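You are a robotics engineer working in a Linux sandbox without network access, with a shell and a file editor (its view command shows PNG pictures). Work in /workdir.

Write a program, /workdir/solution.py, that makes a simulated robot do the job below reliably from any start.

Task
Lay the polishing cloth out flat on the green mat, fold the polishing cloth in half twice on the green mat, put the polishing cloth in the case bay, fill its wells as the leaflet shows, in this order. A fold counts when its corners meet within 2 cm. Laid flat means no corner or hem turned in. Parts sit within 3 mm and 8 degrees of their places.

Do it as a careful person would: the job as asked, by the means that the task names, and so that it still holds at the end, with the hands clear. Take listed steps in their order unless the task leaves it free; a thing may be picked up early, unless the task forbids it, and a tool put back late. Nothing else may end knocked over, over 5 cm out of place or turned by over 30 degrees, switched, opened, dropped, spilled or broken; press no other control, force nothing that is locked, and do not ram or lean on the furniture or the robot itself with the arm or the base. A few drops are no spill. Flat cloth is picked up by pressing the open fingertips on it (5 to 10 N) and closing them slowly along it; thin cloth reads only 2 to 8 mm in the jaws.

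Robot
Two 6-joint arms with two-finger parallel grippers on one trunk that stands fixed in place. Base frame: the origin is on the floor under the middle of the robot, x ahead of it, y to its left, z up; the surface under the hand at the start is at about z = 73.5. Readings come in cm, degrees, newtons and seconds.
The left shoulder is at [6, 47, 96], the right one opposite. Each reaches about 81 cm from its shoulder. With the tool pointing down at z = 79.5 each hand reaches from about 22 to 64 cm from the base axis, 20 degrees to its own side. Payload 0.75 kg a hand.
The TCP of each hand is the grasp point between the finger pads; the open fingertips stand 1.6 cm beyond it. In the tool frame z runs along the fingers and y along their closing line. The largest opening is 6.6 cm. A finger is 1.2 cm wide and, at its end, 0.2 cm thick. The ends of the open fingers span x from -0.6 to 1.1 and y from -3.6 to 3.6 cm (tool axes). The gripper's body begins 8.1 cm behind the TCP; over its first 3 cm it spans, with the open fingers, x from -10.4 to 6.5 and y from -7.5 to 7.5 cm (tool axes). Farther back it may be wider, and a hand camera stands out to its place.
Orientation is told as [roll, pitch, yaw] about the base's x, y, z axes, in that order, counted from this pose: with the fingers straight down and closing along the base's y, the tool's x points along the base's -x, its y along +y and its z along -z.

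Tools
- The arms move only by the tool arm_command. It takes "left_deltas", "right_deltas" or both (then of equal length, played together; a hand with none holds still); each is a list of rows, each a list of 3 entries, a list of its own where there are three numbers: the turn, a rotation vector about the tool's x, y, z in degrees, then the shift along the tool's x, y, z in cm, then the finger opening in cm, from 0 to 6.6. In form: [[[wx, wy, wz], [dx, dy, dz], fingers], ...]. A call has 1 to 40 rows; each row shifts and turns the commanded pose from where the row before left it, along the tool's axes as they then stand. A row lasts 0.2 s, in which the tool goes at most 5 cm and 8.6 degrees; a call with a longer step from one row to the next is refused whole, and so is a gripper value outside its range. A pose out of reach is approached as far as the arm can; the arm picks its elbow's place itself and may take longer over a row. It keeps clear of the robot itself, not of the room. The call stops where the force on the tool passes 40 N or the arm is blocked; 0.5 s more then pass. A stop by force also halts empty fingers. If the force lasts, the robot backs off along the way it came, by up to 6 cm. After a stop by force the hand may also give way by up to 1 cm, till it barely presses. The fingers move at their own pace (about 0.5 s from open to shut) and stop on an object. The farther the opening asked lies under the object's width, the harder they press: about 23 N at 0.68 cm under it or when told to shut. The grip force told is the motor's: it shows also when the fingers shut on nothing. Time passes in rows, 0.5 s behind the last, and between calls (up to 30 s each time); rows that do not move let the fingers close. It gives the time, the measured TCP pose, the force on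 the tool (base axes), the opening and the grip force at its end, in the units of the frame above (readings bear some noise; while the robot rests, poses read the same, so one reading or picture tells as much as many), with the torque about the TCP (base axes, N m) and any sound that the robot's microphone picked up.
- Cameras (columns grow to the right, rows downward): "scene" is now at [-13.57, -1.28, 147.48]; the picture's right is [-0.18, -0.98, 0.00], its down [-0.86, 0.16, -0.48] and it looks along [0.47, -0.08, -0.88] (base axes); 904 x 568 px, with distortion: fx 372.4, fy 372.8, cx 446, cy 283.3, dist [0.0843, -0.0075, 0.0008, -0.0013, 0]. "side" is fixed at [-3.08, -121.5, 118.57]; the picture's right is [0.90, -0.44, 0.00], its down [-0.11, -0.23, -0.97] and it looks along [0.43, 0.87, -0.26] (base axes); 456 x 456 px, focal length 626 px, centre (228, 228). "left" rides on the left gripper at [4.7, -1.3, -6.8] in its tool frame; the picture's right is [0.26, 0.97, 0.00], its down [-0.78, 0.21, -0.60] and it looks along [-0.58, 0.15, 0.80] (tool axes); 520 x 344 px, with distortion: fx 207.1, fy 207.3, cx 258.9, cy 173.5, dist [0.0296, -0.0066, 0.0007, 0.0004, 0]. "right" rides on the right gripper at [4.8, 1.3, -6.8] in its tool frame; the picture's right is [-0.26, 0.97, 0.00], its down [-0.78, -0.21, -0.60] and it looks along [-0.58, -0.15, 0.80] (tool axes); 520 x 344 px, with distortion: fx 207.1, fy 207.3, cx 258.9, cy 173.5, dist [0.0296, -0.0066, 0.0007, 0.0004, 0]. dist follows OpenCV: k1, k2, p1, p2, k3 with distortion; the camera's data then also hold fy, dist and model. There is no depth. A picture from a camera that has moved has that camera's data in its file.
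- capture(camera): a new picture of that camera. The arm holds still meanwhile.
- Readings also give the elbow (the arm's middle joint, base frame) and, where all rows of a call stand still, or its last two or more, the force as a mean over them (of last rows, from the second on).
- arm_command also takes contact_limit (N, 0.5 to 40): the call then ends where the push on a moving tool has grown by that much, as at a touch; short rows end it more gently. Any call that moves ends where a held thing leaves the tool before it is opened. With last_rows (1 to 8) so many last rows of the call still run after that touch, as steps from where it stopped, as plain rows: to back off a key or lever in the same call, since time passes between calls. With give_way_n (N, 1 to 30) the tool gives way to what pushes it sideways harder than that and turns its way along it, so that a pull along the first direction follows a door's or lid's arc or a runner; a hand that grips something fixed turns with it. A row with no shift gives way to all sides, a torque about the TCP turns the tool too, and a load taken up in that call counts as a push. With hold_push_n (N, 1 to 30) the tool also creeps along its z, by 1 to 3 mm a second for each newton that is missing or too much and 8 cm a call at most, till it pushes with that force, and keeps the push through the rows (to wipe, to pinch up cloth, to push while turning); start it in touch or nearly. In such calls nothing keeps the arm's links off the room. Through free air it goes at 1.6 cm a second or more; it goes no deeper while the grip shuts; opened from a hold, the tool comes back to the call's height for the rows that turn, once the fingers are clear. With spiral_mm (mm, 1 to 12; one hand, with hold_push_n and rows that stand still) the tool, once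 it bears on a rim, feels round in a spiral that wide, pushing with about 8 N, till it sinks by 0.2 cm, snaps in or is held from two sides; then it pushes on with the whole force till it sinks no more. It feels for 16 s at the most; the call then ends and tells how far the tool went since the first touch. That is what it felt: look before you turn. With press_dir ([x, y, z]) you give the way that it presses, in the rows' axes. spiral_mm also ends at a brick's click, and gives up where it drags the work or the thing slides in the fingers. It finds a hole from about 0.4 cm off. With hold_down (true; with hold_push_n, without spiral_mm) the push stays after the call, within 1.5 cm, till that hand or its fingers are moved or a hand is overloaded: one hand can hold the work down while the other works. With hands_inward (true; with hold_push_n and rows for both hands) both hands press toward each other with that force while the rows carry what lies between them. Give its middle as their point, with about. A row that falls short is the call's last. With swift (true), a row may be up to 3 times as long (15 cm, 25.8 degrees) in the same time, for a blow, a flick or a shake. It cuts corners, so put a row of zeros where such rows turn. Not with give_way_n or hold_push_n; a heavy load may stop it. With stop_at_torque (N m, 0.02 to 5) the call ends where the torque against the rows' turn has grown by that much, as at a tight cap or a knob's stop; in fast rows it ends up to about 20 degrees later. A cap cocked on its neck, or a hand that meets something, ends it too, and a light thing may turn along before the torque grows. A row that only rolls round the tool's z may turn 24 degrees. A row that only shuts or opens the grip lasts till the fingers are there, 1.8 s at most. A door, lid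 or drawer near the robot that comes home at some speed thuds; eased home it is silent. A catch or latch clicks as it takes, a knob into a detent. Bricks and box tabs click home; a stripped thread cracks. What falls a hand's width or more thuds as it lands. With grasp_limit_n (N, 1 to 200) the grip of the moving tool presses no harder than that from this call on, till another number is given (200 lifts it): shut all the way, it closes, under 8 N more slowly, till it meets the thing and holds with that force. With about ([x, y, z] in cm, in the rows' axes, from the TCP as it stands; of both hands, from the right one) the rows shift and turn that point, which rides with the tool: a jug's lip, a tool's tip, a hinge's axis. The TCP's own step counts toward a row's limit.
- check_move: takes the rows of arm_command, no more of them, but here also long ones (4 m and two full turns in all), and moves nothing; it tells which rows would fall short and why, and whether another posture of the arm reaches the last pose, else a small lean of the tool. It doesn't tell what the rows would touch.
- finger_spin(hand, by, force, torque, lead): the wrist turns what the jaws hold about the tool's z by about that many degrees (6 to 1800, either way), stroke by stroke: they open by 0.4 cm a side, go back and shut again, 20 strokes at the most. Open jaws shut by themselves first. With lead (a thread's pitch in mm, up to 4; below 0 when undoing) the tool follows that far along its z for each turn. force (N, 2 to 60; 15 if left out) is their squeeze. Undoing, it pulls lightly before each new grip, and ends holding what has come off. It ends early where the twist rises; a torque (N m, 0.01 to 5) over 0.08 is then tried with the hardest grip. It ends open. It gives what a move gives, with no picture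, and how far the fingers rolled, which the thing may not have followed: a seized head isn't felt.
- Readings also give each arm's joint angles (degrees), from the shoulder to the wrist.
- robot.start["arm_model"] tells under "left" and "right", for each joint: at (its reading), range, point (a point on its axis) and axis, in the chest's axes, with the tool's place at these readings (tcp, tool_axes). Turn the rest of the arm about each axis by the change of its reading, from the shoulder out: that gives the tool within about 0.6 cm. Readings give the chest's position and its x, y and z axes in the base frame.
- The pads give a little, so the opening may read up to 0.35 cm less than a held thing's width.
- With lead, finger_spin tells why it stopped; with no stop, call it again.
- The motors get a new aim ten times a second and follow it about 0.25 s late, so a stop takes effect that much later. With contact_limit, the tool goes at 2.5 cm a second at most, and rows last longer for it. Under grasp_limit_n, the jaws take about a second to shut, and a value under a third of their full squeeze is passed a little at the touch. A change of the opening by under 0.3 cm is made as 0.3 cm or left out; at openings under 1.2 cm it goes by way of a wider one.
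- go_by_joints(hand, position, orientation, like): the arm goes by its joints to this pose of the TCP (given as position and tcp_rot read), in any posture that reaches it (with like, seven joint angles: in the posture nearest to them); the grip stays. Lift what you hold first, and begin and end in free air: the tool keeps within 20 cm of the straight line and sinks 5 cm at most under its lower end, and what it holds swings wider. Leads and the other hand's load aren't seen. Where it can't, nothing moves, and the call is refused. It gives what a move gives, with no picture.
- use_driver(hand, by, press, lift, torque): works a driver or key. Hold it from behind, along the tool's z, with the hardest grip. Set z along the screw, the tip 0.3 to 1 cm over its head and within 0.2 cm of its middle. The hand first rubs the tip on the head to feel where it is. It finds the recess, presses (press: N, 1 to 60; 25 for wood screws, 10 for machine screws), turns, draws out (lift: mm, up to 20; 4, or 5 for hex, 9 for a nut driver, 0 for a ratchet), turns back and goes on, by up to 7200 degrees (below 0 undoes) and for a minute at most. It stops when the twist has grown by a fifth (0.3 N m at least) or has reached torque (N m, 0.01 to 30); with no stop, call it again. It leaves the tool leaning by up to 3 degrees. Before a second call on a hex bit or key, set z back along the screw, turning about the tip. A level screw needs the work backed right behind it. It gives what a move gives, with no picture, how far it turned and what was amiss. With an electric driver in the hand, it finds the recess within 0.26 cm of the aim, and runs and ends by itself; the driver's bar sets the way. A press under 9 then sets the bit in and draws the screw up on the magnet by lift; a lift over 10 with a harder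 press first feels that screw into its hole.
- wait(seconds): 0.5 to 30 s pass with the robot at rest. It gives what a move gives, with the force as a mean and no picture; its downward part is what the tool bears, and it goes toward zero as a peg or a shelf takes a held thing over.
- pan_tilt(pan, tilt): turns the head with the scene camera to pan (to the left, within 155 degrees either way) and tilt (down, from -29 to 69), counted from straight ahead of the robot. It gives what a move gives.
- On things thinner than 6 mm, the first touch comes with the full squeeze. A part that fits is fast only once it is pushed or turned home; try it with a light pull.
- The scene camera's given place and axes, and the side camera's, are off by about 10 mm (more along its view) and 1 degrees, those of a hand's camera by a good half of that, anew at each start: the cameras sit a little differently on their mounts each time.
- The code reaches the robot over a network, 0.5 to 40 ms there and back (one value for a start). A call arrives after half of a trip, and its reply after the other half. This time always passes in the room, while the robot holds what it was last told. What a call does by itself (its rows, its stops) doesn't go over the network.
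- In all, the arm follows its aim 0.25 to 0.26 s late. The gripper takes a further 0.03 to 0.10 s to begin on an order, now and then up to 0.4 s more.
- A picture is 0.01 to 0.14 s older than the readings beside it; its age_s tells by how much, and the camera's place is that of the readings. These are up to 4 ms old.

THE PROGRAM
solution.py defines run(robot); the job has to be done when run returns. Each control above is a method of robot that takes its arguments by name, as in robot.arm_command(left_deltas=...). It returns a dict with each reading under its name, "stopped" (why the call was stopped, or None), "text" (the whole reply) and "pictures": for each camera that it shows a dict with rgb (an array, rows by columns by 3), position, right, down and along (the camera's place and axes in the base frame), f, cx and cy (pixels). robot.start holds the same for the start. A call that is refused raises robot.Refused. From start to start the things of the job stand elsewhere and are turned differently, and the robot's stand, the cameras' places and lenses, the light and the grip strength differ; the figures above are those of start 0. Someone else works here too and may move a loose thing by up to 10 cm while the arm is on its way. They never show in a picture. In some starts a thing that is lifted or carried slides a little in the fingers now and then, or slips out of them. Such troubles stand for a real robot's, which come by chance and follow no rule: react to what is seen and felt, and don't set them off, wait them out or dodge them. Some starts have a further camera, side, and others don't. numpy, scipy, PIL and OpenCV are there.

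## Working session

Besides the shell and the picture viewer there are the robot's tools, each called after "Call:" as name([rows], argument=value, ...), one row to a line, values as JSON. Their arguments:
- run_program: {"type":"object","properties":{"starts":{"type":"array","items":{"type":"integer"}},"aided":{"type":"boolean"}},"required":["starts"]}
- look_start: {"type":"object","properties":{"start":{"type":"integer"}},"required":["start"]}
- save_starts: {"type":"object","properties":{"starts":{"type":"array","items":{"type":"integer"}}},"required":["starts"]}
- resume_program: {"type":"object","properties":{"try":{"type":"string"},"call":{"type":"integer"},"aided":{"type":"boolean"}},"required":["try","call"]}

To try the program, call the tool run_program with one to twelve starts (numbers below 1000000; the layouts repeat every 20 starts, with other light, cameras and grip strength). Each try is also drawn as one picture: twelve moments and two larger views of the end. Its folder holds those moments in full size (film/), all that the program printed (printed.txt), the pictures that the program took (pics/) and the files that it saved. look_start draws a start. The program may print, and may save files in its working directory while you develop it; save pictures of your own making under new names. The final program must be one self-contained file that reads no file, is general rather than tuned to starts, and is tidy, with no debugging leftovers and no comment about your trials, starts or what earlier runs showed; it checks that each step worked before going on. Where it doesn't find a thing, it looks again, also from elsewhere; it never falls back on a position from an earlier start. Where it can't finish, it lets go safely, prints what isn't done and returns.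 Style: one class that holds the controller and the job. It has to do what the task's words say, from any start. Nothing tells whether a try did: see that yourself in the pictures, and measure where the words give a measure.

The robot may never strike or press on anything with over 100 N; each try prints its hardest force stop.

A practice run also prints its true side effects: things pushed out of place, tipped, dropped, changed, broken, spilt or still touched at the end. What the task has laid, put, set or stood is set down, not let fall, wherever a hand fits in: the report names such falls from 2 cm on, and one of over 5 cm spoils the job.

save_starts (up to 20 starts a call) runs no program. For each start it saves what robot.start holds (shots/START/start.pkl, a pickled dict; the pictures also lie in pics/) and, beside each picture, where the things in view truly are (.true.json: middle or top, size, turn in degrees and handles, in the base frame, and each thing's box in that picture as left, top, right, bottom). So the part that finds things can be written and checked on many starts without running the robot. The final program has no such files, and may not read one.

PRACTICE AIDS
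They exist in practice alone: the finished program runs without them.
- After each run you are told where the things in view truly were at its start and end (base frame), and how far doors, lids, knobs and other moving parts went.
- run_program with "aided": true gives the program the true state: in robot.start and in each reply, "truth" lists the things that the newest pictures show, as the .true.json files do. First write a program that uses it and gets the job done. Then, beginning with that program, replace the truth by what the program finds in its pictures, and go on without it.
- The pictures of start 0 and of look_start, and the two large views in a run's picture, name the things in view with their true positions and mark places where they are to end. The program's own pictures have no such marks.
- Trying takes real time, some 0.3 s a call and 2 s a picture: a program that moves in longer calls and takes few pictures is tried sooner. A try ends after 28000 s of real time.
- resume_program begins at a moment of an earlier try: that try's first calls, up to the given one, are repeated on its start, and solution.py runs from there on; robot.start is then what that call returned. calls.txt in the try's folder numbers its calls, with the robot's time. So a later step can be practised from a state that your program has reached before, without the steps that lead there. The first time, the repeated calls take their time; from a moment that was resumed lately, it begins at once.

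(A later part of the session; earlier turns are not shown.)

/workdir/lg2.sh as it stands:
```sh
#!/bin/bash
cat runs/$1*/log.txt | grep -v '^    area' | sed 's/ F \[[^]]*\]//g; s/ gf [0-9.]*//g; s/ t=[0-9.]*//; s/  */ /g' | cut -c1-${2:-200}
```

Call:
run_program(starts=[800,801,802,803,804,805,806,807,808,809,810,811], aided=true)

```text
start 800: the program ran to its end; ended at 535 s after 406 calls; force stops 3, the hardest at 42 N; side effects: none; picture: runs/120_start800/film.png
truly, at the start (base frame, cm): polishing cloth middle [51.6, 38.3, 74.9], its own corners [[55.9, 45.3, 72.0], [48.5, 39.7, 73.6], [42.5, 30.1, 73.6], [62.6, 35.6, 73.6]], 27% lying open; green mat top [51.0, 6.0, 73.7], turned -90.0 degrees; case bay top [56.5, -25.0, 73.9], turned -90.0 degrees; lens spray middle [32.7, -27.9, 77.9], turned 76.0 degrees; dust blower middle [41.3, -27.2, 77.9], turned -83.0 degrees; swab tube middle [33.1, -17.2, 77.3], turned -169.0 degrees; dusting brush middle [42.0, -33.4, 77.1], turned -109.0 degrees; grease pot middle [41.3, -20.6, 75.3], turned 159.0 degrees; colour filter middle [36.6, -38.0, 75.1], turned -121.0 degrees; colour filter middle [49.2, -49.6, 75.1], turned 172.0 degrees; optics care case middle [56.5, -30.0, 74.7], turned -90.0 degrees; narrow copper plate middle [37.0, -49.5, 74.9], turned -90.0 degrees; wide copper plate middle [37.0, -54.5, 74.9], turned -90.0 degrees; plate rest middle [37.0, -58.5, 74.1], turned 0.0 degrees; lower cell frame middle [47.0, -60.0, 74.1], turned -90.0 degrees
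truly, at the end (base frame, cm): polishing cloth middle [56.1, -26.2, 74.3], its own corners [[62.8, -18.8, 74.3], [62.5, -18.8, 74.0], [62.6, -18.8, 75.4], [62.2, -18.5, 75.2]], 26% lying open; green mat top [51.0, 6.0, 73.7], turned -90.0 degrees; case bay top [56.5, -25.0, 73.9], turned -90.0 degrees; lens spray middle [32.7, -27.9, 77.9], turned 76.0 degrees; dust blower middle [41.3, -27.2, 77.9], turned -83.0 degrees; swab tube middle [33.1, -17.2, 77.3], turned -169.0 degrees; dusting brush middle [42.0, -33.4, 77.1], turned -109.0 degrees; grease pot middle [41.3, -20.6, 75.3], turned 159.0 degrees; colour filter middle [36.6, -38.0, 75.1], turned -121.0 degrees; colour filter middle [49.2, -49.6, 75.1], turned 172.0 degrees; narrow copper plate middle [37.0, -49.5, 74.9], turned -90.0 degrees; wide copper plate middle [37.0, -54.5, 74.9], turned -90.0 degrees; plate rest middle [37.0, -58.5, 74.1], turned 0.0 degrees; wide copper plate middle [37.0, -61.3, 74.9], turned -90.0 degrees; narrow copper plate middle [37.0, -66.7, 74.9], turned -90.0 degrees; lower cell frame middle [47.0, -60.0, 74.1], turned -90.0 degrees

start 801: the program ran to its end; ended at 643 s after 486 calls; force stops 3, the hardest at 40 N; side effects: none; picture: runs/120_start801/film.png
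truly, at the start (base frame, cm): polishing cloth middle [57.3, 41.9, 75.0], its own corners [[62.3, 47.9, 74.1], [54.1, 44.9, 73.6], [45.7, 33.3, 74.2], [68.7, 41.2, 73.6]], 32% lying open; green mat top [51.0, 16.0, 73.7], turned -90.0 degrees; case bay top [56.5, -15.0, 73.9], turned -90.0 degrees; lens spray middle [42.1, -30.5, 77.9], turned -99.0 degrees; dust blower middle [40.8, -15.4, 77.9], turned -153.0 degrees; swab tube middle [33.8, -9.8, 77.3], turned 54.0 degrees; dusting brush middle [32.0, -18.3, 77.1], turned -76.0 degrees; grease pot middle [38.0, -21.5, 75.3], turned -94.0 degrees; colour filter middle [40.7, -8.1, 75.1], turned 174.0 degrees; colour filter middle [35.4, -27.6, 75.1], turned -119.0 degrees; narrow copper plate middle [37.0, -39.5, 74.9], turned -90.0 degrees; optics care case middle [56.5, -20.0, 74.7], turned -90.0 degrees; wide copper plate middle [37.0, -44.5, 74.9], turned -90.0 degrees; plate rest middle [37.0, -48.5, 74.1], turned 0.0 degrees
truly, at the end (base frame, cm): polishing cloth middle [40.4, 17.4, 74.3], its own corners [[52.8, 4.8, 76.0], [26.6, 2.8, 73.4], [27.3, 31.8, 73.6], [47.7, 31.9, 74.9]], 79% lying open; green mat top [51.0, 16.0, 73.7], turned -90.0 degrees; case bay top [56.5, -15.0, 73.9], turned -90.0 degrees; lens spray middle [42.1, -30.5, 77.9], turned -99.0 degrees; dust blower middle [40.8, -15.4, 77.9], turned -153.0 degrees; swab tube middle [33.8, -9.8, 77.3], turned 54.0 degrees; dusting brush middle [32.0, -18.3, 77.1], turned -76.0 degrees; grease pot middle [38.0, -21.5, 75.3], turned -94.0 degrees; colour filter middle [40.7, -8.1, 75.1], turned 174.0 degrees; colour filter middle [35.4, -27.6, 75.1], turned -119.0 degrees; wide copper plate middle [37.0, -51.3, 74.9], turned -90.0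 degrees; wide copper plate middle [37.0, -44.5, 74.9], turned -90.0 degrees; plate rest middle [37.0, -48.5, 74.1], turned 0.0 degrees; narrow copper plate middle [37.0, -56.7, 74.9], turned -90.0 degrees; narrow copper plate middle [37.0, -39.5, 74.9], turned -90.0 degrees; lower cell frame middle [47.0, -50.0, 74.1], turned -90.0 degrees

start 802: the program ran to its end; ended at 804 s after 692 calls; force stops 0; side effects: none; picture: runs/120_start802/film.png
truly, at the start (base frame, cm): polishing cloth middle [46.0, 44.3, 74.4], its own corners [[39.5, 51.6, 64.7], [42.0, 45.5, 73.6], [42.3, 31.7, 73.6], [52.9, 46.0, 73.8]], 24% lying open; green mat top [46.0, 11.0, 73.7], turned -90.0 degrees; case bay top [51.5, -20.0, 73.9], turned -90.0 degrees; lens spray middle [27.3, -31.8, 77.9], turned 96.0 degrees; dust blower middle [34.7, -25.2, 77.9], turned -6.0 degrees; swab tube middle [39.6, -44.9, 77.3], turned 174.0 degrees; dusting brush middle [33.4, -31.0, 77.1], turned 93.0 degrees; grease pot middle [27.3, -12.3, 75.3], turned -8.0 degrees; colour filter middle [34.8, -18.8, 75.1], turned -117.0 degrees; colour filter middle [34.9, -37.1, 75.1], turned 33.0 degrees; optics care case middle [51.5, -25.0, 74.7], turned -90.0 degrees; narrow copper plate middle [32.0, -44.5, 74.9], turned -90.0 degrees; wide copper plate middle [32.0, -49.5, 74.9], turned -90.0 degrees; plate rest middle [32.0, -53.5, 74.1], turned 0.0 degrees
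truly, at the end (base frame, cm): polishing cloth middle [52.2, -23.1, 74.3], its own corners [[58.2, -15.1, 74.4], [58.0, -15.5, 74.2], [58.9, -15.8, 74.0], [58.1, -15.1, 74.6]], 26% lying open; green mat top [46.0, 11.0, 73.7], turned -90.0 degrees; case bay top [52.2, -21.2, 73.9], turned -93.0 degrees; lens spray middle [58.8, -33.8, 78.3], turned 106.0 degrees; dust blower middle [58.5, -38.8, 78.3], turned -32.0 degrees; swab tube middle [53.4, -33.5, 77.7], turned -178.0 degrees; dusting brush middle [53.2, -38.5, 77.5], turned 73.0 degrees; grease pot middle [48.9, -35.8, 75.7], turned -50.0 degrees; colour filter middle [44.3, -33.1, 75.5], turned -154.0 degrees; colour filter middle [44.1, -38.1, 75.5], turned 29.0 degrees; narrow copper plate middle [32.0, -44.5, 74.9], turned -90.0 degrees; wide copper plate middle [32.0, -49.5, 74.9], turned -90.0 degrees; plate rest middle [32.0, -53.5, 74.1], turned 0.0 degrees; wide copper plate middle [32.0, -56.3, 74.9], turned -90.0 degrees; narrow copper plate middle [32.0, -61.7, 74.9], turned -90.0 degrees; lower cell frame middle [42.0, -55.0, 74.1], turned -90.0 degrees

start 803: the program ran to its end; ended at 439 s after 335 calls; force stops 0; side effects: none; picture: runs/120_start803/film.png
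truly, at the start (base frame, cm): polishing cloth middle [47.6, 26.3, 75.3], its own corners [[50.8, 33.7, 75.0], [44.9, 27.6, 73.6], [42.4, 13.7, 74.6], [55.5, 28.4, 73.6]], 23% lying open; green mat top [46.0, 6.0, 73.7], turned -90.0 degrees; case bay top [51.5, -25.0, 73.9], turned -90.0 degrees; lens spray middle [34.1, -27.6, 77.9], turned -39.0 degrees; dust blower middle [36.2, -18.2, 77.9], turned -57.0 degrees; swab tube middle [36.8, -34.3, 77.3], turned -85.0 degrees; dusting brush middle [32.0, -42.7, 77.1], turned -41.0 degrees; grease pot middle [41.4, -48.8, 75.3], turned -94.0 degrees; colour filter middle [26.9, -31.6, 75.1], turned -22.0 degrees; colour filter middle [27.8, -20.5, 75.1], turned -107.0 degrees; optics care case middle [51.5, -30.0, 74.7], turned -90.0 degrees; narrow copper plate middle [32.0, -49.5, 74.9], turned -90.0 degrees
truly, at the end (base frame, cm): polishing cloth middle [51.6, -25.9, 74.3], its own corners [[58.3, -18.8, 74.0], [58.1, -18.5, 74.3], [58.3, -18.5, 74.9], [58.1, -18.5, 75.0]], 26% lying open; green mat top [46.0, 6.0, 73.7], turned -90.0 degrees; case bay top [51.5, -25.0, 73.9], turned -90.0 degrees; lens spray middle [34.1, -27.6, 77.9], turned -39.0 degrees; dust blower middle [36.2, -18.2, 77.9], turned -57.0 degrees; swab tube middle [36.8, -34.3, 77.3], turned -85.0 degrees; dusting brush middle [32.0, -42.7, 77.1], turned -41.0 degrees; grease pot middle [41.4, -48.8, 75.3], turned -94.0 degrees; colour filter middle [26.9, -31.6, 75.1], turned -22.0 degrees; colour filter middle [27.8, -20.5, 75.1], turned -107.0 degrees; narrow copper plate middle [32.0, -49.5, 74.9], turned -90.0 degrees; wide copper plate middle [32.0, -54.5, 74.9], turned -90.0 degrees; plate rest middle [32.0, -58.5, 74.1],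 turned 0.0 degrees; wide copper plate middle [32.0, -61.3, 74.9], turned -90.0 degrees; narrow copper plate middle [32.0, -66.7, 74.9], turned -90.0 degrees; lower cell frame middle [42.0, -60.0, 74.1], turned -90.0 degrees

start 804: the program ran to its end; ended at 674 s after 555 calls; force stops 0; side effects: none; picture: runs/120_start804/film.png
truly, at the start (base frame, cm): polishing cloth middle [50.1, 27.2, 75.3], its own corners [[50.8, 34.2, 73.6], [46.3, 26.8, 73.6], [49.2, 13.9, 73.8], [59.5, 32.4, 73.6]], 26% lying open; green mat top [51.0, 1.0, 73.7], turned -90.0 degrees; case bay top [56.5, -30.0, 73.9], turned -90.0 degrees; lens spray middle [31.9, -44.8, 77.9], turned -91.0 degrees; dust blower middle [39.4, -31.6, 77.9], turned 161.0 degrees; swab tube middle [41.1, -40.1, 77.3], turned 78.0 degrees; dusting brush middle [38.8, -25.9, 77.1], turned -176.0 degrees; grease pot middle [33.8, -20.1, 75.3], turned -129.0 degrees; colour filter middle [33.2, -39.1, 75.1], turned -27.0 degrees; colour filter middle [32.5, -31.4, 75.1], turned -113.0 degrees; optics care case middle [56.5, -35.0, 74.7], turned -90.0 degrees; narrow copper plate middle [37.0, -54.5, 74.9], turned -90.0 degrees
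truly, at the end (base frame, cm): polishing cloth middle [55.3, -31.4, 74.3], its own corners [[62.3, -23.9, 74.4], [61.5, -24.3, 74.2], [61.8, -24.1, 74.0], [62.2, -24.0, 74.8]], 26% lying open; green mat top [51.0, 1.0, 73.7], turned -90.0 degrees; case bay top [55.6, -29.9, 73.9], turned -92.0 degrees; lens spray middle [62.4, -42.5, 78.3], turned -55.0 degrees; dust blower middle [62.1, -47.4, 78.3], turned 111.0 degrees; swab tube middle [56.9, -42.2, 77.7], turned 73.0 degrees; dusting brush middle [56.8, -47.2, 77.5], turned 150.0 degrees; grease pot middle [52.4, -44.4, 75.7], turned -170.0 degrees; colour filter middle [47.9, -41.7, 75.5], turned -46.0 degrees; colour filter middle [47.7, -46.7, 75.5], turned -143.0 degrees; narrow copper plate middle [37.0, -54.5, 74.9], turned -90.0 degrees; wide copper plate middle [37.0, -59.5, 74.9], turned -90.0 degrees; plate rest middle [37.0, -63.5, 74.1], turned 0.0 degrees; wide copper plate middle [37.0, -66.3, 74.9], turned -90.0 degrees; narrow copper plate middle [37.0, -71.7, 74.9], turned -90.0 degrees; lower cell frame middle [47.0, -65.0, 74.1], turned -90.0 degrees

start 805: the program ran to its end; ended at 507 s after 403 calls; force stops 2, the hardest at 40 N; side effects: cc cloth on the floor; picture: runs/120_start805/film.png
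truly, at the start (base frame, cm): polishing cloth middle [56.5, 47.8, 74.9], its own corners [[56.3, 56.7, 71.7], [51.7, 49.4, 73.6], [50.8, 36.8, 73.6], [62.8, 47.9, 73.6]], 28% lying open; green mat top [56.0, 16.0, 73.7], turned -90.0 degrees; case bay top [61.5, -15.0, 73.9], turned -90.0 degrees; lens spray middle [44.5, -11.1, 77.9], turned 142.0 degrees; dust blower middle [38.8, -13.1, 77.9], turned -10.0 degrees; swab tube middle [43.3, -22.1, 77.3], turned 38.0 degrees; dusting brush middle [48.4, -39.2, 77.1], turned 141.0 degrees; grease pot middle [37.8, -19.6, 75.3], turned -93.0 degrees; colour filter middle [46.4, -27.6, 75.1], turned 33.0 degrees; colour filter middle [37.2, -29.1, 75.1], turned -14.0 degrees
truly, at the end (base frame, cm): polishing cloth middle [38.4, 20.9, 1.1], its own corners [[31.4, 32.5, 0.6], [37.7, 15.0, 2.5], [34.5, 5.9, 0.1], [28.3, 21.8, 0.1]], 38% lying open; green mat top [56.0, 16.0, 73.7], turned -90.0 degrees; case bay top [61.5, -15.0, 73.9], turned -90.0 degrees; lens spray middle [44.5, -11.1, 77.9], turned 142.0 degrees; dust blower middle [38.8, -13.1, 77.9], turned -10.0 degrees; swab tube middle [43.3, -22.1, 77.3], turned 38.0 degrees; dusting brush middle [48.4, -39.2, 77.1], turned 141.0 degrees; grease pot middle [37.8, -19.6, 75.3], turned -93.0 degrees; colour filter middle [46.4, -27.6, 75.1], turned 33.0 degrees; colour filter middle [37.2, -29.1, 75.1], turned -14.0 degrees; wide copper plate middle [42.0, -44.5, 74.9], turned -90.0 degrees; narrow copper plate middle [42.0, -39.5, 74.9], turned -90.0 degrees; wide copper plate middle [42.0, -51.3, 74.9], turned -90.0 degrees; plate rest middle [42.0, -48.5, 74.1], turned 0.0 degrees; narrow copper plate middle [42.0, -56.7, 74.9], turned -90.0 degrees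; lower cell frame middle [52.0, -50.0, 74.1], turned -90.0 degrees

start 806: the program ran to its end; ended at 640 s after 538 calls; force stops 1, the hardest at 40 N; side effects: none; picture: runs/120_start806/film.png
truly, at the start (base frame, cm): polishing cloth middle [48.9, 33.3, 75.1], its own corners [[54.1, 39.4, 74.1], [46.3, 36.4, 73.6], [38.2, 24.5, 73.8], [60.5, 33.7, 73.6]], 31% lying open; green mat top [46.0, 6.0, 73.7], turned -90.0 degrees; case bay top [51.5, -25.0, 73.9], turned -90.0 degrees; lens spray middle [27.2, -37.1, 77.9], turned 3.0 degrees; dust blower middle [35.7, -38.6, 77.9], turned -172.0 degrees; swab tube middle [27.4, -18.0, 77.3], turned 63.0 degrees; dusting brush middle [33.2, -16.8, 77.1], turned 59.0 degrees; grease pot middle [36.1, -29.6, 75.3], turned 61.0 degrees; colour filter middle [42.8, -48.6, 75.1], turned 167.0 degrees; colour filter middle [29.3, -22.8, 75.1], turned -178.0 degrees; optics care case middle [51.5, -30.0, 74.7], turned -90.0 degrees; narrow copper plate middle [32.0, -49.5, 74.9], turned -90.0 degrees; leaflet middle [77.6, -19.7, 86.8], turned -93.0 degrees; wide copper plate middle [32.0, -54.5, 74.9], turned -90.0 degrees
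truly, at the end (base frame, cm): polishing cloth middle [51.3, -26.2, 74.3], its own corners [[57.9, -18.4, 74.5], [57.4, -18.9, 74.3], [57.9, -19.1, 74.0], [57.8, -18.7, 74.7]], 26% lying open; green mat top [46.0, 6.0, 73.7], turned -90.0 degrees; case bay top [51.5, -25.3, 73.9], turned -90.0 degrees; lens spray middle [58.8, -37.4, 78.3], turned 22.0 degrees; dust blower middle [58.9, -42.5, 78.3], turned 177.0 degrees; swab tube middle [53.4, -37.5, 77.7], turned 24.0 degrees; dusting brush middle [53.4, -42.5, 77.5], turned 17.0 degrees; grease pot middle [48.9, -40.0, 75.7], turned 33.0 degrees; colour filter middle [44.4, -37.6, 75.5], turned 150.0 degrees; colour filter middle [44.4, -42.6, 75.5], turned 144.0 degrees; narrow copper plate middle [32.0, -49.5, 74.9], turned -90.0 degrees; wide copper plate middle [32.0, -54.5, 74.9], turned -90.0 degrees; plate rest middle [32.0, -58.5, 74.1], turned 0.0 degrees; wide copper plate middle [32.0, -61.3, 74.9], turned -90.0 degrees; narrow copper plate middle [32.0, -66.7, 74.9], turned -90.0 degrees; lower cell frame middle [42.0, -60.0, 74.1], turned -90.0 degrees

start 807: the program ran to its end; ended at 612 s after 495 calls; force stops 1, the hardest at 40 N; side effects: none; picture: runs/120_start807/film.png
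truly, at the start (base frame, cm): polishing cloth middle [44.8, 22.6, 75.2], its own corners [[48.9, 28.4, 74.7], [41.8, 24.7, 73.6], [36.3, 14.6, 73.8], [55.6, 21.6, 73.6]], 25% lying open; green mat top [51.0, -4.0, 73.7], turned -90.0 degrees; case bay top [56.5, -35.0, 73.9], turned -90.0 degrees; lens spray middle [33.5, -46.0, 77.9], turned -143.0 degrees; dust blower middle [41.6, -35.1, 77.9], turned -109.0 degrees; swab tube middle [30.6, -26.1, 77.3], turned -20.0 degrees; dusting brush middle [32.9, -50.8, 77.1], turned 14.0 degrees; grease pot middle [36.7, -27.6, 75.3], turned 53.0 degrees; colour filter middle [40.0, -41.1, 75.1], turned -78.0 degrees; colour filter middle [34.5, -39.5, 75.1], turned -114.0 degrees; optics care case middle [56.5, -40.0, 74.7], turned -90.0 degrees; narrow copper plate middle [37.0, -59.5, 74.9], turned -90.0 degrees; wide copper plate middle [37.0, -64.5, 74.9], turned -90.0 degrees; leaflet middle [81.0, -27.8, 86.8], turned -91.0 degrees; plate rest middle [37.0, -68.5, 74.1], turned 0.0 degrees
truly, at the end (base frame, cm): polishing cloth middle [48.0, -3.1, 73.8], its own corners [[33.3, 11.8, 74.2], [63.0, 11.7, 74.1], [62.9, -18.1, 73.8], [33.4, -17.8, 73.8]], 100% lying open; green mat top [51.0, -4.0, 73.7], turned -90.0 degrees; case bay top [56.5, -35.0, 73.9], turned -90.0 degrees; lens spray middle [33.5, -46.0, 77.9], turned -143.0 degrees; dust blower middle [41.6, -35.1, 77.9], turned -109.0 degrees; swab tube middle [30.6, -26.1, 77.3], turned -20.0 degrees; dusting brush middle [32.9, -50.8, 77.1], turned 14.0 degrees; grease pot middle [36.7, -27.6, 75.3], turned 53.0 degrees; colour filter middle [40.0, -41.1, 75.1], turned -78.0 degrees; colour filter middle [34.5, -39.5, 75.1], turned -114.0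 degrees; narrow copper plate middle [37.0, -59.5, 74.9], turned -90.0 degrees; wide copper plate middle [37.0, -64.5, 74.9], turned -90.0 degrees; plate rest middle [37.0, -68.5, 74.1], turned 0.0 degrees; wide copper plate middle [37.0, -71.3, 74.9], turned -90.0 degrees; narrow copper plate middle [37.0, -76.7, 74.9], turned -90.0 degrees; lower cell frame middle [47.0, -70.0, 74.1], turned -90.0 degrees

start 808: the program ran to its end; ended at 630 s after 499 calls; force stops 3, the hardest at 41 N; side effects: none; picture: runs/120_start808/film.png
truly, at the start (base frame, cm): polishing cloth middle [43.4, 29.1, 75.1], its own corners [[48.3, 34.5, 74.0], [40.3, 31.5, 73.6], [32.0, 21.0, 73.6], [55.7, 27.6, 73.6]], 31% lying open; green mat top [46.0, 1.0, 73.7], turned -90.0 degrees; case bay top [51.5, -30.0, 73.9], turned -90.0 degrees; lens spray middle [36.2, -36.2, 77.9], turned -44.0 degrees; dust blower middle [35.5, -45.2, 77.9], turned -137.0 degrees; swab tube middle [37.6, -53.6, 77.3], turned 157.0 degrees; dusting brush middle [30.1, -23.6, 77.1], turned -164.0 degrees; grease pot middle [35.0, -22.9, 75.3], turned 93.0 degrees; colour filter middle [29.4, -41.4, 75.1], turned 104.0 degrees; colour filter middle [33.7, -29.1, 75.1], turned -3.0 degrees; optics care case middle [51.5, -35.0, 74.7], turned -90.0 degrees; narrow copper plate middle [32.0, -54.5, 74.9], turned -90.0 degrees; wide copper plate middle [32.0, -59.5, 74.9], turned -90.0 degrees; leaflet middle [77.6, -18.1, 86.8], turned -89.0 degrees; lower cell frame middle [42.0, -65.0, 74.1], turned -90.0 degrees; upper cell frame middle [51.0, -65.0, 74.0], turned -90.0 degrees
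truly, at the end (base frame, cm): polishing cloth middle [44.2, 3.6, 73.9], its own corners [[31.2, 19.3, 73.8], [28.9, -9.3, 74.5], [54.1, -11.5, 73.8], [57.8, 16.1, 73.8]], 92% lying open; green mat top [46.0, 1.0, 73.7], turned -90.0 degrees; case bay top [51.5, -30.0, 73.9], turned -90.0 degrees; lens spray middle [36.2, -36.2, 77.9], turned -44.0 degrees; dust blower middle [35.5, -45.2, 77.9], turned -137.0 degrees; swab tube middle [37.6, -53.6, 77.3], turned 157.0 degrees; dusting brush middle [30.1, -23.6, 77.1], turned -164.0 degrees; grease pot middle [35.0, -22.9, 75.3], turned 93.0 degrees; colour filter middle [29.4, -41.4, 75.1], turned 104.0 degrees; colour filter middle [33.7, -29.1, 75.1], turned -3.0 degrees; narrow copper plate middle [32.0, -54.5, 74.9], turned -90.0 degrees; wide copper plate middle [32.0, -59.5, 74.9], turned -90.0 degrees; plate rest middle [32.0, -63.5, 74.1], turned 0.0 degrees; wide copper plate middle [32.0, -66.3, 74.9], turned -90.0 degrees; lower cell frame middle [42.0, -65.0, 74.1], turned -90.0 degrees; narrow copper plate middle [32.0, -71.7, 74.9], turned -90.0 degrees

start 809: the program ran to its end; ended at 615 s after 482 calls; force stops 3, the hardest at 40 N; side effects: none; picture: runs/120_start809/film.png
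truly, at the start (base frame, cm): polishing cloth middle [46.9, 38.5, 74.6], its own corners [[44.4, 47.0, 64.6], [43.6, 41.1, 73.6], [36.6, 28.2, 73.6], [57.8, 37.0, 73.6]], 31% lying open; green mat top [46.0, 6.0, 73.7], turned -90.0 degrees; case bay top [51.5, -25.0, 73.9], turned -90.0 degrees; lens spray middle [29.2, -36.9, 77.9], turned -79.0 degrees; dust blower middle [36.0, -15.1, 77.9], turned 148.0 degrees; swab tube middle [37.0, -43.7, 77.3], turned -107.0 degrees; dusting brush middle [29.4, -15.5, 77.1], turned -39.0 degrees; grease pot middle [34.1, -27.8, 75.3], turned -68.0 degrees; colour filter middle [29.7, -42.1, 75.1], turned 100.0 degrees; colour filter middle [31.7, -21.4, 75.1], turned 43.0 degrees; optics care case middle [51.5, -30.0, 74.7], turned -90.0 degrees; narrow copper plate middle [32.0, -49.5, 74.9], turned -90.0 degrees; wide copper plate middle [32.0, -54.5, 74.9], turned -90.0 degrees; lower cell frame middle [42.0, -60.0, 74.1], turned -90.0 degrees; plate rest middle [32.0, -58.5, 74.1], turned 0.0 degrees; upper cell frame middle [51.0, -60.0, 74.0], turned -90.0 degrees
truly, at the end (base frame, cm): polishing cloth middle [49.2, 16.0, 74.1], its own corners [[55.7, -5.1, 74.1], [57.3, 23.0, 75.0], [34.9, 31.2, 74.1], [58.2, 23.9, 73.8]], 50% lying open; green mat top [46.0, 6.0, 73.7], turned -90.0 degrees; case bay top [51.5, -25.0, 73.9], turned -90.0 degrees; lens spray middle [29.2, -36.9, 77.9], turned -79.0 degrees; dust blower middle [36.0, -15.1, 77.9], turned 148.0 degrees; swab tube middle [37.0, -43.7, 77.3], turned -107.0 degrees; dusting brush middle [29.4, -15.5, 77.1], turned -39.0 degrees; grease pot middle [34.1, -27.8, 75.3], turned -68.0 degrees; colour filter middle [29.7, -42.1, 75.1], turned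 100.0 degrees; colour filter middle [31.7, -21.4, 75.1], turned 43.0 degrees; narrow copper plate middle [32.0, -49.5, 74.9], turned -90.0 degrees; wide copper plate middle [32.0, -54.5, 74.9], turned -90.0 degrees; plate rest middle [32.0, -58.5, 74.1], turned 0.0 degrees; wide copper plate middle [32.0, -61.3, 74.9], turned -90.0 degrees; narrow copper plate middle [32.0, -66.7, 74.9], turned -90.0 degrees; lower cell frame middle [42.0, -60.0, 74.1], turned -90.0 degrees

start 810: the program ran to its end; ended at 697 s after 566 calls; force stops 1, the hardest at 40 N; side effects: none; picture: runs/120_start810/film.png
truly, at the start (base frame, cm): polishing cloth middle [52.9, 33.4, 75.2], its own corners [[55.8, 40.5, 74.0], [49.8, 33.8, 73.6], [48.8, 22.7, 73.8], [61.7, 35.8, 73.6]], 23% lying open; green mat top [46.0, 11.0, 73.7], turned -90.0 degrees; case bay top [51.5, -20.0, 73.9], turned -90.0 degrees; lens spray middle [38.0, -10.2, 77.9], turned 1.0 degrees; dust blower middle [35.4, -16.2, 77.9], turned -95.0 degrees; swab tube middle [35.5, -36.8, 77.3], turned -8.0 degrees; dusting brush middle [28.3, -29.5, 77.1], turned -26.0 degrees; grease pot middle [29.6, -22.3, 75.3], turned -70.0 degrees; colour filter middle [34.3, -31.9, 75.1], turned 98.0 degrees; colour filter middle [28.8, -14.8, 75.1], turned 86.0 degrees; optics care case middle [51.5, -25.0, 74.7], turned -90.0 degrees; narrow copper plate middle [32.0, -44.5, 74.9], turned -90.0 degrees; wide copper plate middle [32.0, -49.5, 74.9], turned -90.0 degrees
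truly, at the end (base frame, cm): polishing cloth middle [50.6, -20.9, 74.3], its own corners [[56.9, -12.9, 74.4], [56.8, -13.6, 74.2], [57.4, -13.9, 74.0], [56.5, -13.2, 74.7]], 26% lying open; green mat top [46.0, 11.0, 73.7], turned -90.0 degrees; case bay top [51.5, -19.9, 73.9], turned -90.0 degrees; lens spray middle [58.7, -32.1, 78.3], turned -3.0 degrees; dust blower middle [58.6, -37.1, 78.3], turned -130.0 degrees; swab tube middle [53.2, -32.1, 77.7], turned -21.0 degrees; dusting brush middle [53.3, -37.1, 77.5], turned -51.0 degrees; grease pot middle [48.9, -34.6, 75.7], turned -109.0 degrees; colour filter middle [44.2, -32.0, 75.5], turned 92.0 degrees; colour filter middle [44.1, -37.0, 75.5], turned 54.0 degrees; narrow copper plate middle [32.0, -44.5, 74.9], turned -90.0 degrees; wide copper plate middle [32.0, -49.5, 74.9], turned -90.0 degrees; wide copper plate middle [32.0, -56.3, 74.9], turned -90.0 degrees; plate rest middle [32.0, -53.5, 74.1], turned 0.0 degrees; narrow copper plate middle [32.0, -61.7, 74.9], turned -90.0 degrees; lower cell frame middle [42.0, -55.0, 74.1], turned -90.0 degrees

start 811: the program ran to its end; ended at 648 s after 506 calls; force stops 0; side effects: none; picture: runs/120_start811/film.png
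truly, at the start (base frame, cm): polishing cloth middle [51.0, 36.2, 75.2], its own corners [[56.3, 41.8, 74.3], [47.6, 38.7, 73.6], [40.8, 27.7, 73.9], [62.0, 33.2, 73.6]], 28% lying open; green mat top [51.0, 11.0, 73.7], turned -90.0 degrees; case bay top [56.5, -20.0, 73.9], turned -90.0 degrees; lens spray middle [39.1, -21.0, 77.9], turned -94.0 degrees; dust blower middle [41.4, -31.5, 77.9], turned 17.0 degrees; swab tube middle [43.1, -42.2, 77.3], turned -54.0 degrees; dusting brush middle [41.6, -13.8, 77.1], turned -69.0 degrees; grease pot middle [49.8, -44.0, 75.3], turned 5.0 degrees; colour filter middle [32.0, -37.3, 75.1], turned -30.0 degrees; colour filter middle [35.0, -28.5, 75.1], turned -117.0 degrees; narrow copper plate middle [37.0, -44.5, 74.9], turned -90.0 degrees; optics care case middle [56.5, -25.0, 74.7], turned -90.0 degrees
truly, at the end (base frame, cm): polishing cloth middle [43.5, 10.3, 74.1], its own corners [[28.6, -4.1, 74.2], [29.3, 24.6, 73.7], [57.2, 23.3, 75.6], [57.6, -3.3, 74.5]], 90% lying open; green mat top [51.0, 11.0, 73.7], turned -90.0 degrees; case bay top [56.5, -20.0, 73.9], turned -90.0 degrees; lens spray middle [39.1, -21.0, 77.9], turned -94.0 degrees; dust blower middle [41.4, -31.5, 77.9], turned 17.0 degrees; swab tube middle [43.1, -42.2, 77.3], turned -54.0 degrees; dusting brush middle [41.6, -13.8, 77.1], turned -69.0 degrees; grease pot middle [49.8, -44.0, 75.3], turned 5.0 degrees; colour filter middle [32.0, -37.3, 75.1], turned -30.0 degrees; colour filter middle [35.0, -28.5, 75.1], turned -117.0 degrees; narrow copper plate middle [37.0, -44.5, 74.9], turned -90.0 degrees; wide copper plate middle [37.0, -49.5, 74.9], turned -90.0 degrees; wide copper plate middle [37.0, -56.3, 74.9], turned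 -90.0 degrees; plate rest middle [37.0, -53.5, 74.1], turned 0.0 degrees; narrow copper plate middle [37.0, -61.7, 74.9], turned -90.0 degrees; lower cell frame middle [47.0, -55.0, 74.1], turned -90.0 degrees
```

```bash
cd /workdir && for r in runs/120_*; do echo "$r: $(grep -a -E '^(\[[0-9]+\] )?R |Traceback|Not done' $r/log.txt | sed 's/^\[[0-9]*\] //; s/^R //; s/ t=[0-9.]*//; s/lnrf.*//; s/true foot.*//; s/square at.*/sq/' | tr '\n' '|' | cut -c1-1500)"; echo; done
```

```text
runs/120_start800: draw|A@100/28.5|spread|flat@130 a864 |fold_once True 0.23 a452 [15.6 31.1]  @176 #4|gaps 1.1 3.3|bare 2.20|p l0.20 r0.23|sq|fold_again True 0.20/0.23 a233 [15.5 16.2] SP 4.67 @237 #5|unfold-square 0.23 @279|B@331/26.8|spread|pull|flat@391 a886 |fold_once True 0.23/0.20 a447 [15.1 30.7]  @425 #10|gaps 1.2 1.0|bare 1.35|p l0.16 r0.23|sq|fold_again True 0.16/0.23 a233 [15.5 16. ] SP 2.15 @477 #11|stow_cloth True 0.31 a239 [15.9 16.1] SP 1.40 @524 #12|in bay: area 239 from [-8.57 -9.81] to [8.33 6.61]|neat? step 0.49 angle 83 blunt 0.4 sides [15.2 15.5]|MEET True|Not done: seat the dust blower; seat the lens spray; seat the dusting brush; seat the swab tube; seat the grease pot; seat the green filter; seat the red filter|timeout|

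runs/120_start801: draw|A@104/27.9|spread|pull|pull|flat@198 a862 |fold_once True 0.23 a450 [15.3 30.3]  @248 #6|gaps 0.3 0.4|bare 1.80|p l0.20 r0.20|fold_again False 0.20/0.20 a384 [16.  27.2]  @297 #7|unfold-strip|A-fail@337/-|A-fail@397/31.2|draw|A@502/37.0|A@554(b)/22.0|pull|B@636/29.1|Not done: fold it twice; put it in the bay; seat the dust blower; seat the lens spray; seat the dusting brush; seat the swab tube; seat the grease pot; seat the green filter; seat the red filter|timeout|

runs/120_start802: draw|A@92/28.6|spread|pull|pull|flat@179 a865 |fold_once True 0.22/0.22 a450 [15.4 30.2]  @215 #6|gaps 0.9 0.4|bare 0.95|p l0.23 r0.33|sq|fold_again True 0.23/0.33 a230 [15.4 15.6] SP 1.58 @276 #7|stow_cloth True 0.35 a234 [16. 16.] SP 1.16 @323 #8|in bay: area 234 from [ -8.75 -10.31] to [9.32 6.48]|neat? step 0.48 angle 90 blunt 0.4 sides [15.4 15.5]|MEET True|stands 0.08 seen 68 like 0.86|part dust blower True 47s |stands 0.33 seen 31 like 0.79|part lens spray True 84s |stands 0.08 seen 73 like 0.68|part dusting brush True 43s |stands 0.26 seen 40 like 0.86|part swab tube True 172s |round grease pot True [ 0.6 -0.1  0. ]|stands 0.38 seen 64 like 0.31|part grease pot True 45s |stands 0.09 seen 76 like 0.99|part green filter True 40s |stands 0.06 seen 48 like 1.00|part red filter True 41s |

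runs/120_start803: draw|A@92/28.9|pull|flat@121 a875 |fold_once True 0.20/0.24 a431 [14.9 30.2]  @154 #4|unfold-strip|A-fail@199/33.1|A@263/30.0|pull|flat@296 a872 |fold_once True 0.23/0.26 a443 [15.4 30.1]  @328 #8|gaps 0.7 0.3|bare 1.00|p l0.26 r0.24|sq|fold_again True 0.26/0.24 a230 [15.3 15.6] SP 1.39 @382 #9|stow_cloth True 0.42 a237 [15.6 16. ] SP 1.06 @427 #10|in bay: area 237 from [-8.31 -9.49] to [8.24 6.69]|neat? step 0.38 angle 90 blunt 0.1 sides [15.2 15.6]|MEET True|Not done: seat the dust blower; seat the lens spray; seat the dusting brush; seat the swab tube; seat the grease pot; seat the green filter; seat the red filter|timeout|

runs/120_start804: draw|A@94/28.2|spread|flat@126 a869 |fold_once True 0.23 a439 [15.2 30.1]  @174 #4|gaps 1.0 0.7|bare 1.10|p l0.16 r0.25|sq|fold_again True 0.16/0.25 a229 [15.3 16. ] SP 1.14 @234 #5|stow_cloth True 0.37 a237 [15.8 16.2] SP 0.94 @283 #6|in bay: area 237 from [ -8.41 -10.11] to [8.24 6.44]|neat? step 0.39 angle 89 blunt 0.2 sides [15.1 15.2]|MEET True|stands 0.09 seen 113 like 0.82|part dust blower True 93s |stands 0.36 seen 51 like 0.79|part lens spray True 60s |stands 0.07 seen 87 like 0.54|part dusting brush True 46s |stands 0.17 seen 58 like 0.80|part swab tube True 53s |stands 0.08 seen 71 like 0.33|part grease pot True 44s |stands 0.06 seen 77 like 0.98|part green filter True 42s |round red filter True [-0.7 -0.1  0. ]|stands 0.09 seen 42 like 1.00|part red filter True 43s |

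runs/120_start805: draw|A@114/32.4|pull|pull|pull|B@247/29.2|pull|pull|back|flat@336 a863 |fold_once True 0.26/0.26 a443 [15.3 30.2]  @376 #10|gaps 0.7 0.7|bare 1.35|p l0.00 r0.23|fold_again False 0.00/0.23 a405 [15.5 28.3]  @426 #11|unfold-strip|A-fail@445/-|B@496/29.1|Not done: lay the cloth flat; fold it twice; put it in the bay; seat the dust blower; seat the lens spray; seat the dusting brush; seat the swab tube; seat the grease pot; seat the green filter; seat the red filter|

runs/120_start806: draw|A@90/29.3|pull|pull|flat@154 a859 |fold_once True 0.28/0.28 a444 [15.2 30.2]  @188 #5|gaps 0.9 0.3|bare 2.25|p l0.19 r0.25|sq|fold_again True 0.19/0.25 a229 [15.2 15.8] SP 1.32 @239 #6|stow_cloth True 0.40 a238 [15.7 15.9] SP 0.81 @286 #7|in bay: area 238 from [-8.54 -9.66] to [7.69 6.98]|neat? step 0.58 angle 87 blunt 0.2 sides [15.2 15.3]|MEET True|stands 0.11 seen 98 like 0.80|part dust blower True 59s |round lens spray True [ 0.3 -0.1  0. ]|stands 0.32 seen 50 like 0.77|part lens spray True 56s |stands 0.08 seen 86 like 0.70|part dusting brush True 44s |stands 0.15 seen 58 like 0.83|part swab tube True 43s |stands 0.17 seen 88 like 0.37|part grease pot True 54s |stands 0.08 seen 77 like 1.00|part green filter True 49s |stands 0.07 seen 47 like 1.00|part red filter True 39s |

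runs/120_start807: draw|A@95/27.2|spread|flat@127 a865 |fold_once True 0.29/0.22 a445 [15.2 30.4]  @162 #4|gaps 0.3 0.7|bare 1.00|p r0.14 l0.19|fold_again False 0.14/0.19 a391 [15.7 27.2]  @208 #5|unfold-strip|A@266/29.0|pull|flat@296 a874 |fold_once True 0.50/0.26 a434 [15.2 30.2]  @331 #8|unfold-strip|A-fail@354/-|A@419/31.2|B-fail@454/-|B@505/27.7|A@552/29.3|spread|pull|Not done: fold it twice; put it in the bay; seat the dust blower; seat the lens spray; seat the dusting brush; seat the swab tube; seat the grease pot; seat the green filter; seat the red filter|timeout|

runs/120_start808: draw|A@92/28.7|spread|pull|pull|flat@172 a869 |fold_once True 0.25/0.27 a441 [15.1 30.2]  @207 #6|gaps 0.8 0.3|bare 1.30|p l0.17 r0.00|fold_again False 0.17/0.00 a415 [15.7 29.2]  @258 #7|unfold-strip|A@315/29.5|pull|flat@342 a879 |fold_once True 0.21/0.23 a432 [14.7 30.7]  @379 #10|unfold-strip|A@446/30.4|A@502(b)/40.6|B@595/28.3|pull|Not done: fold it twice; put it in the bay; seat the dust blower; seat the lens spray; seat the dusting brush; seat the swab tube; seat the grease pot; seat the green filter; seat the red filter|timeout|

runs/120_start809: draw|A@96/28.3|spread|flat@130 a866 |fold_once True 0.24 a442 [15.1 30.3]  @180 #4|gaps 0.7 0.4|bare 1.45|p l0.16 r0.19|fold_again False 0.16/0.19 a387 [15.7 26.9]  @225 #5|unfold-strip|A@293/27.5|pull|flat@324 a874 |fold_once True 0.25/0.22 a415 [14.5 30.8]  @358 #8|unfold-strip|A-fail@380/-|B@427/28.0|A-fail@462/32.1|draw|A@605/27.9|Not done: fold it twice; put it in the bay; seat the dust blower; seat the lens spray; seat the dusting brush; seat the swab tube; seat the grease pot; seat the green filter; seat the red filter|timeout|

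runs/120_start810: draw|A@99/28.4|spread|flat@133 a863 |fold_once True 0.23/0.27 a442 [15.1 30.3]  @168 #4|gaps 0.7 0.4|bare 0.65|bare 1.95|p l0.27 r0.27|sq|fold_again True 0.27/0.27 a228 [15.3 15.6] SP 1.51 @239 #5|stow_cloth True 0.38 a225 [15.4 15.6] SP 1.34 @286 #6|in bay: area 225 from [-8.6  -9.77] to [7.39 7.04]|neat? step 0.49 angle 90 blunt 0.3 sides [15.1 15.5]|MEET True|stands 0.03 seen 95 like 0.84|part dust blower True 59s |stands 0.30 seen 40 like 0.79|part lens spray True 50s |stands 0.08 seen 79 like 0.67|part dusting brush True 80s |stands 0.19 seen 52 like 0.82|part swab tube True 56s |stands 1.03 seen 62 like 0.25|part grease pot True 56s |round green filter True [-0.2  0.4  0. ]|stands 0.03 seen 76 like 0.99|part green filter True 49s |stands 0.08 seen 55 like 0.99|part red filter True 51s |

runs/120_start811: draw|A@96/28.3|spread|pull|pull|pull|flat@223 a851 |fold_once True 0.21/0.24 a441 [15.2 30.5]  @258 #7|gaps 0.7 0.9|bare 1.35|p l0.00 r0.24|fold_again False 0.00/0.24 a415 [15.9 29.2]  @306 #8|unfold-strip|A@368/30.0|pull|pull|B-fail@458/33.4|draw|A@593/35.6|B@641/28.5|Not done: fold it twice; put it in the bay; seat the dust blower; seat the lens spray; seat the dusting brush; seat the swab tube; seat the grease pot; seat the green filter; seat the red filter|timeout|
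```

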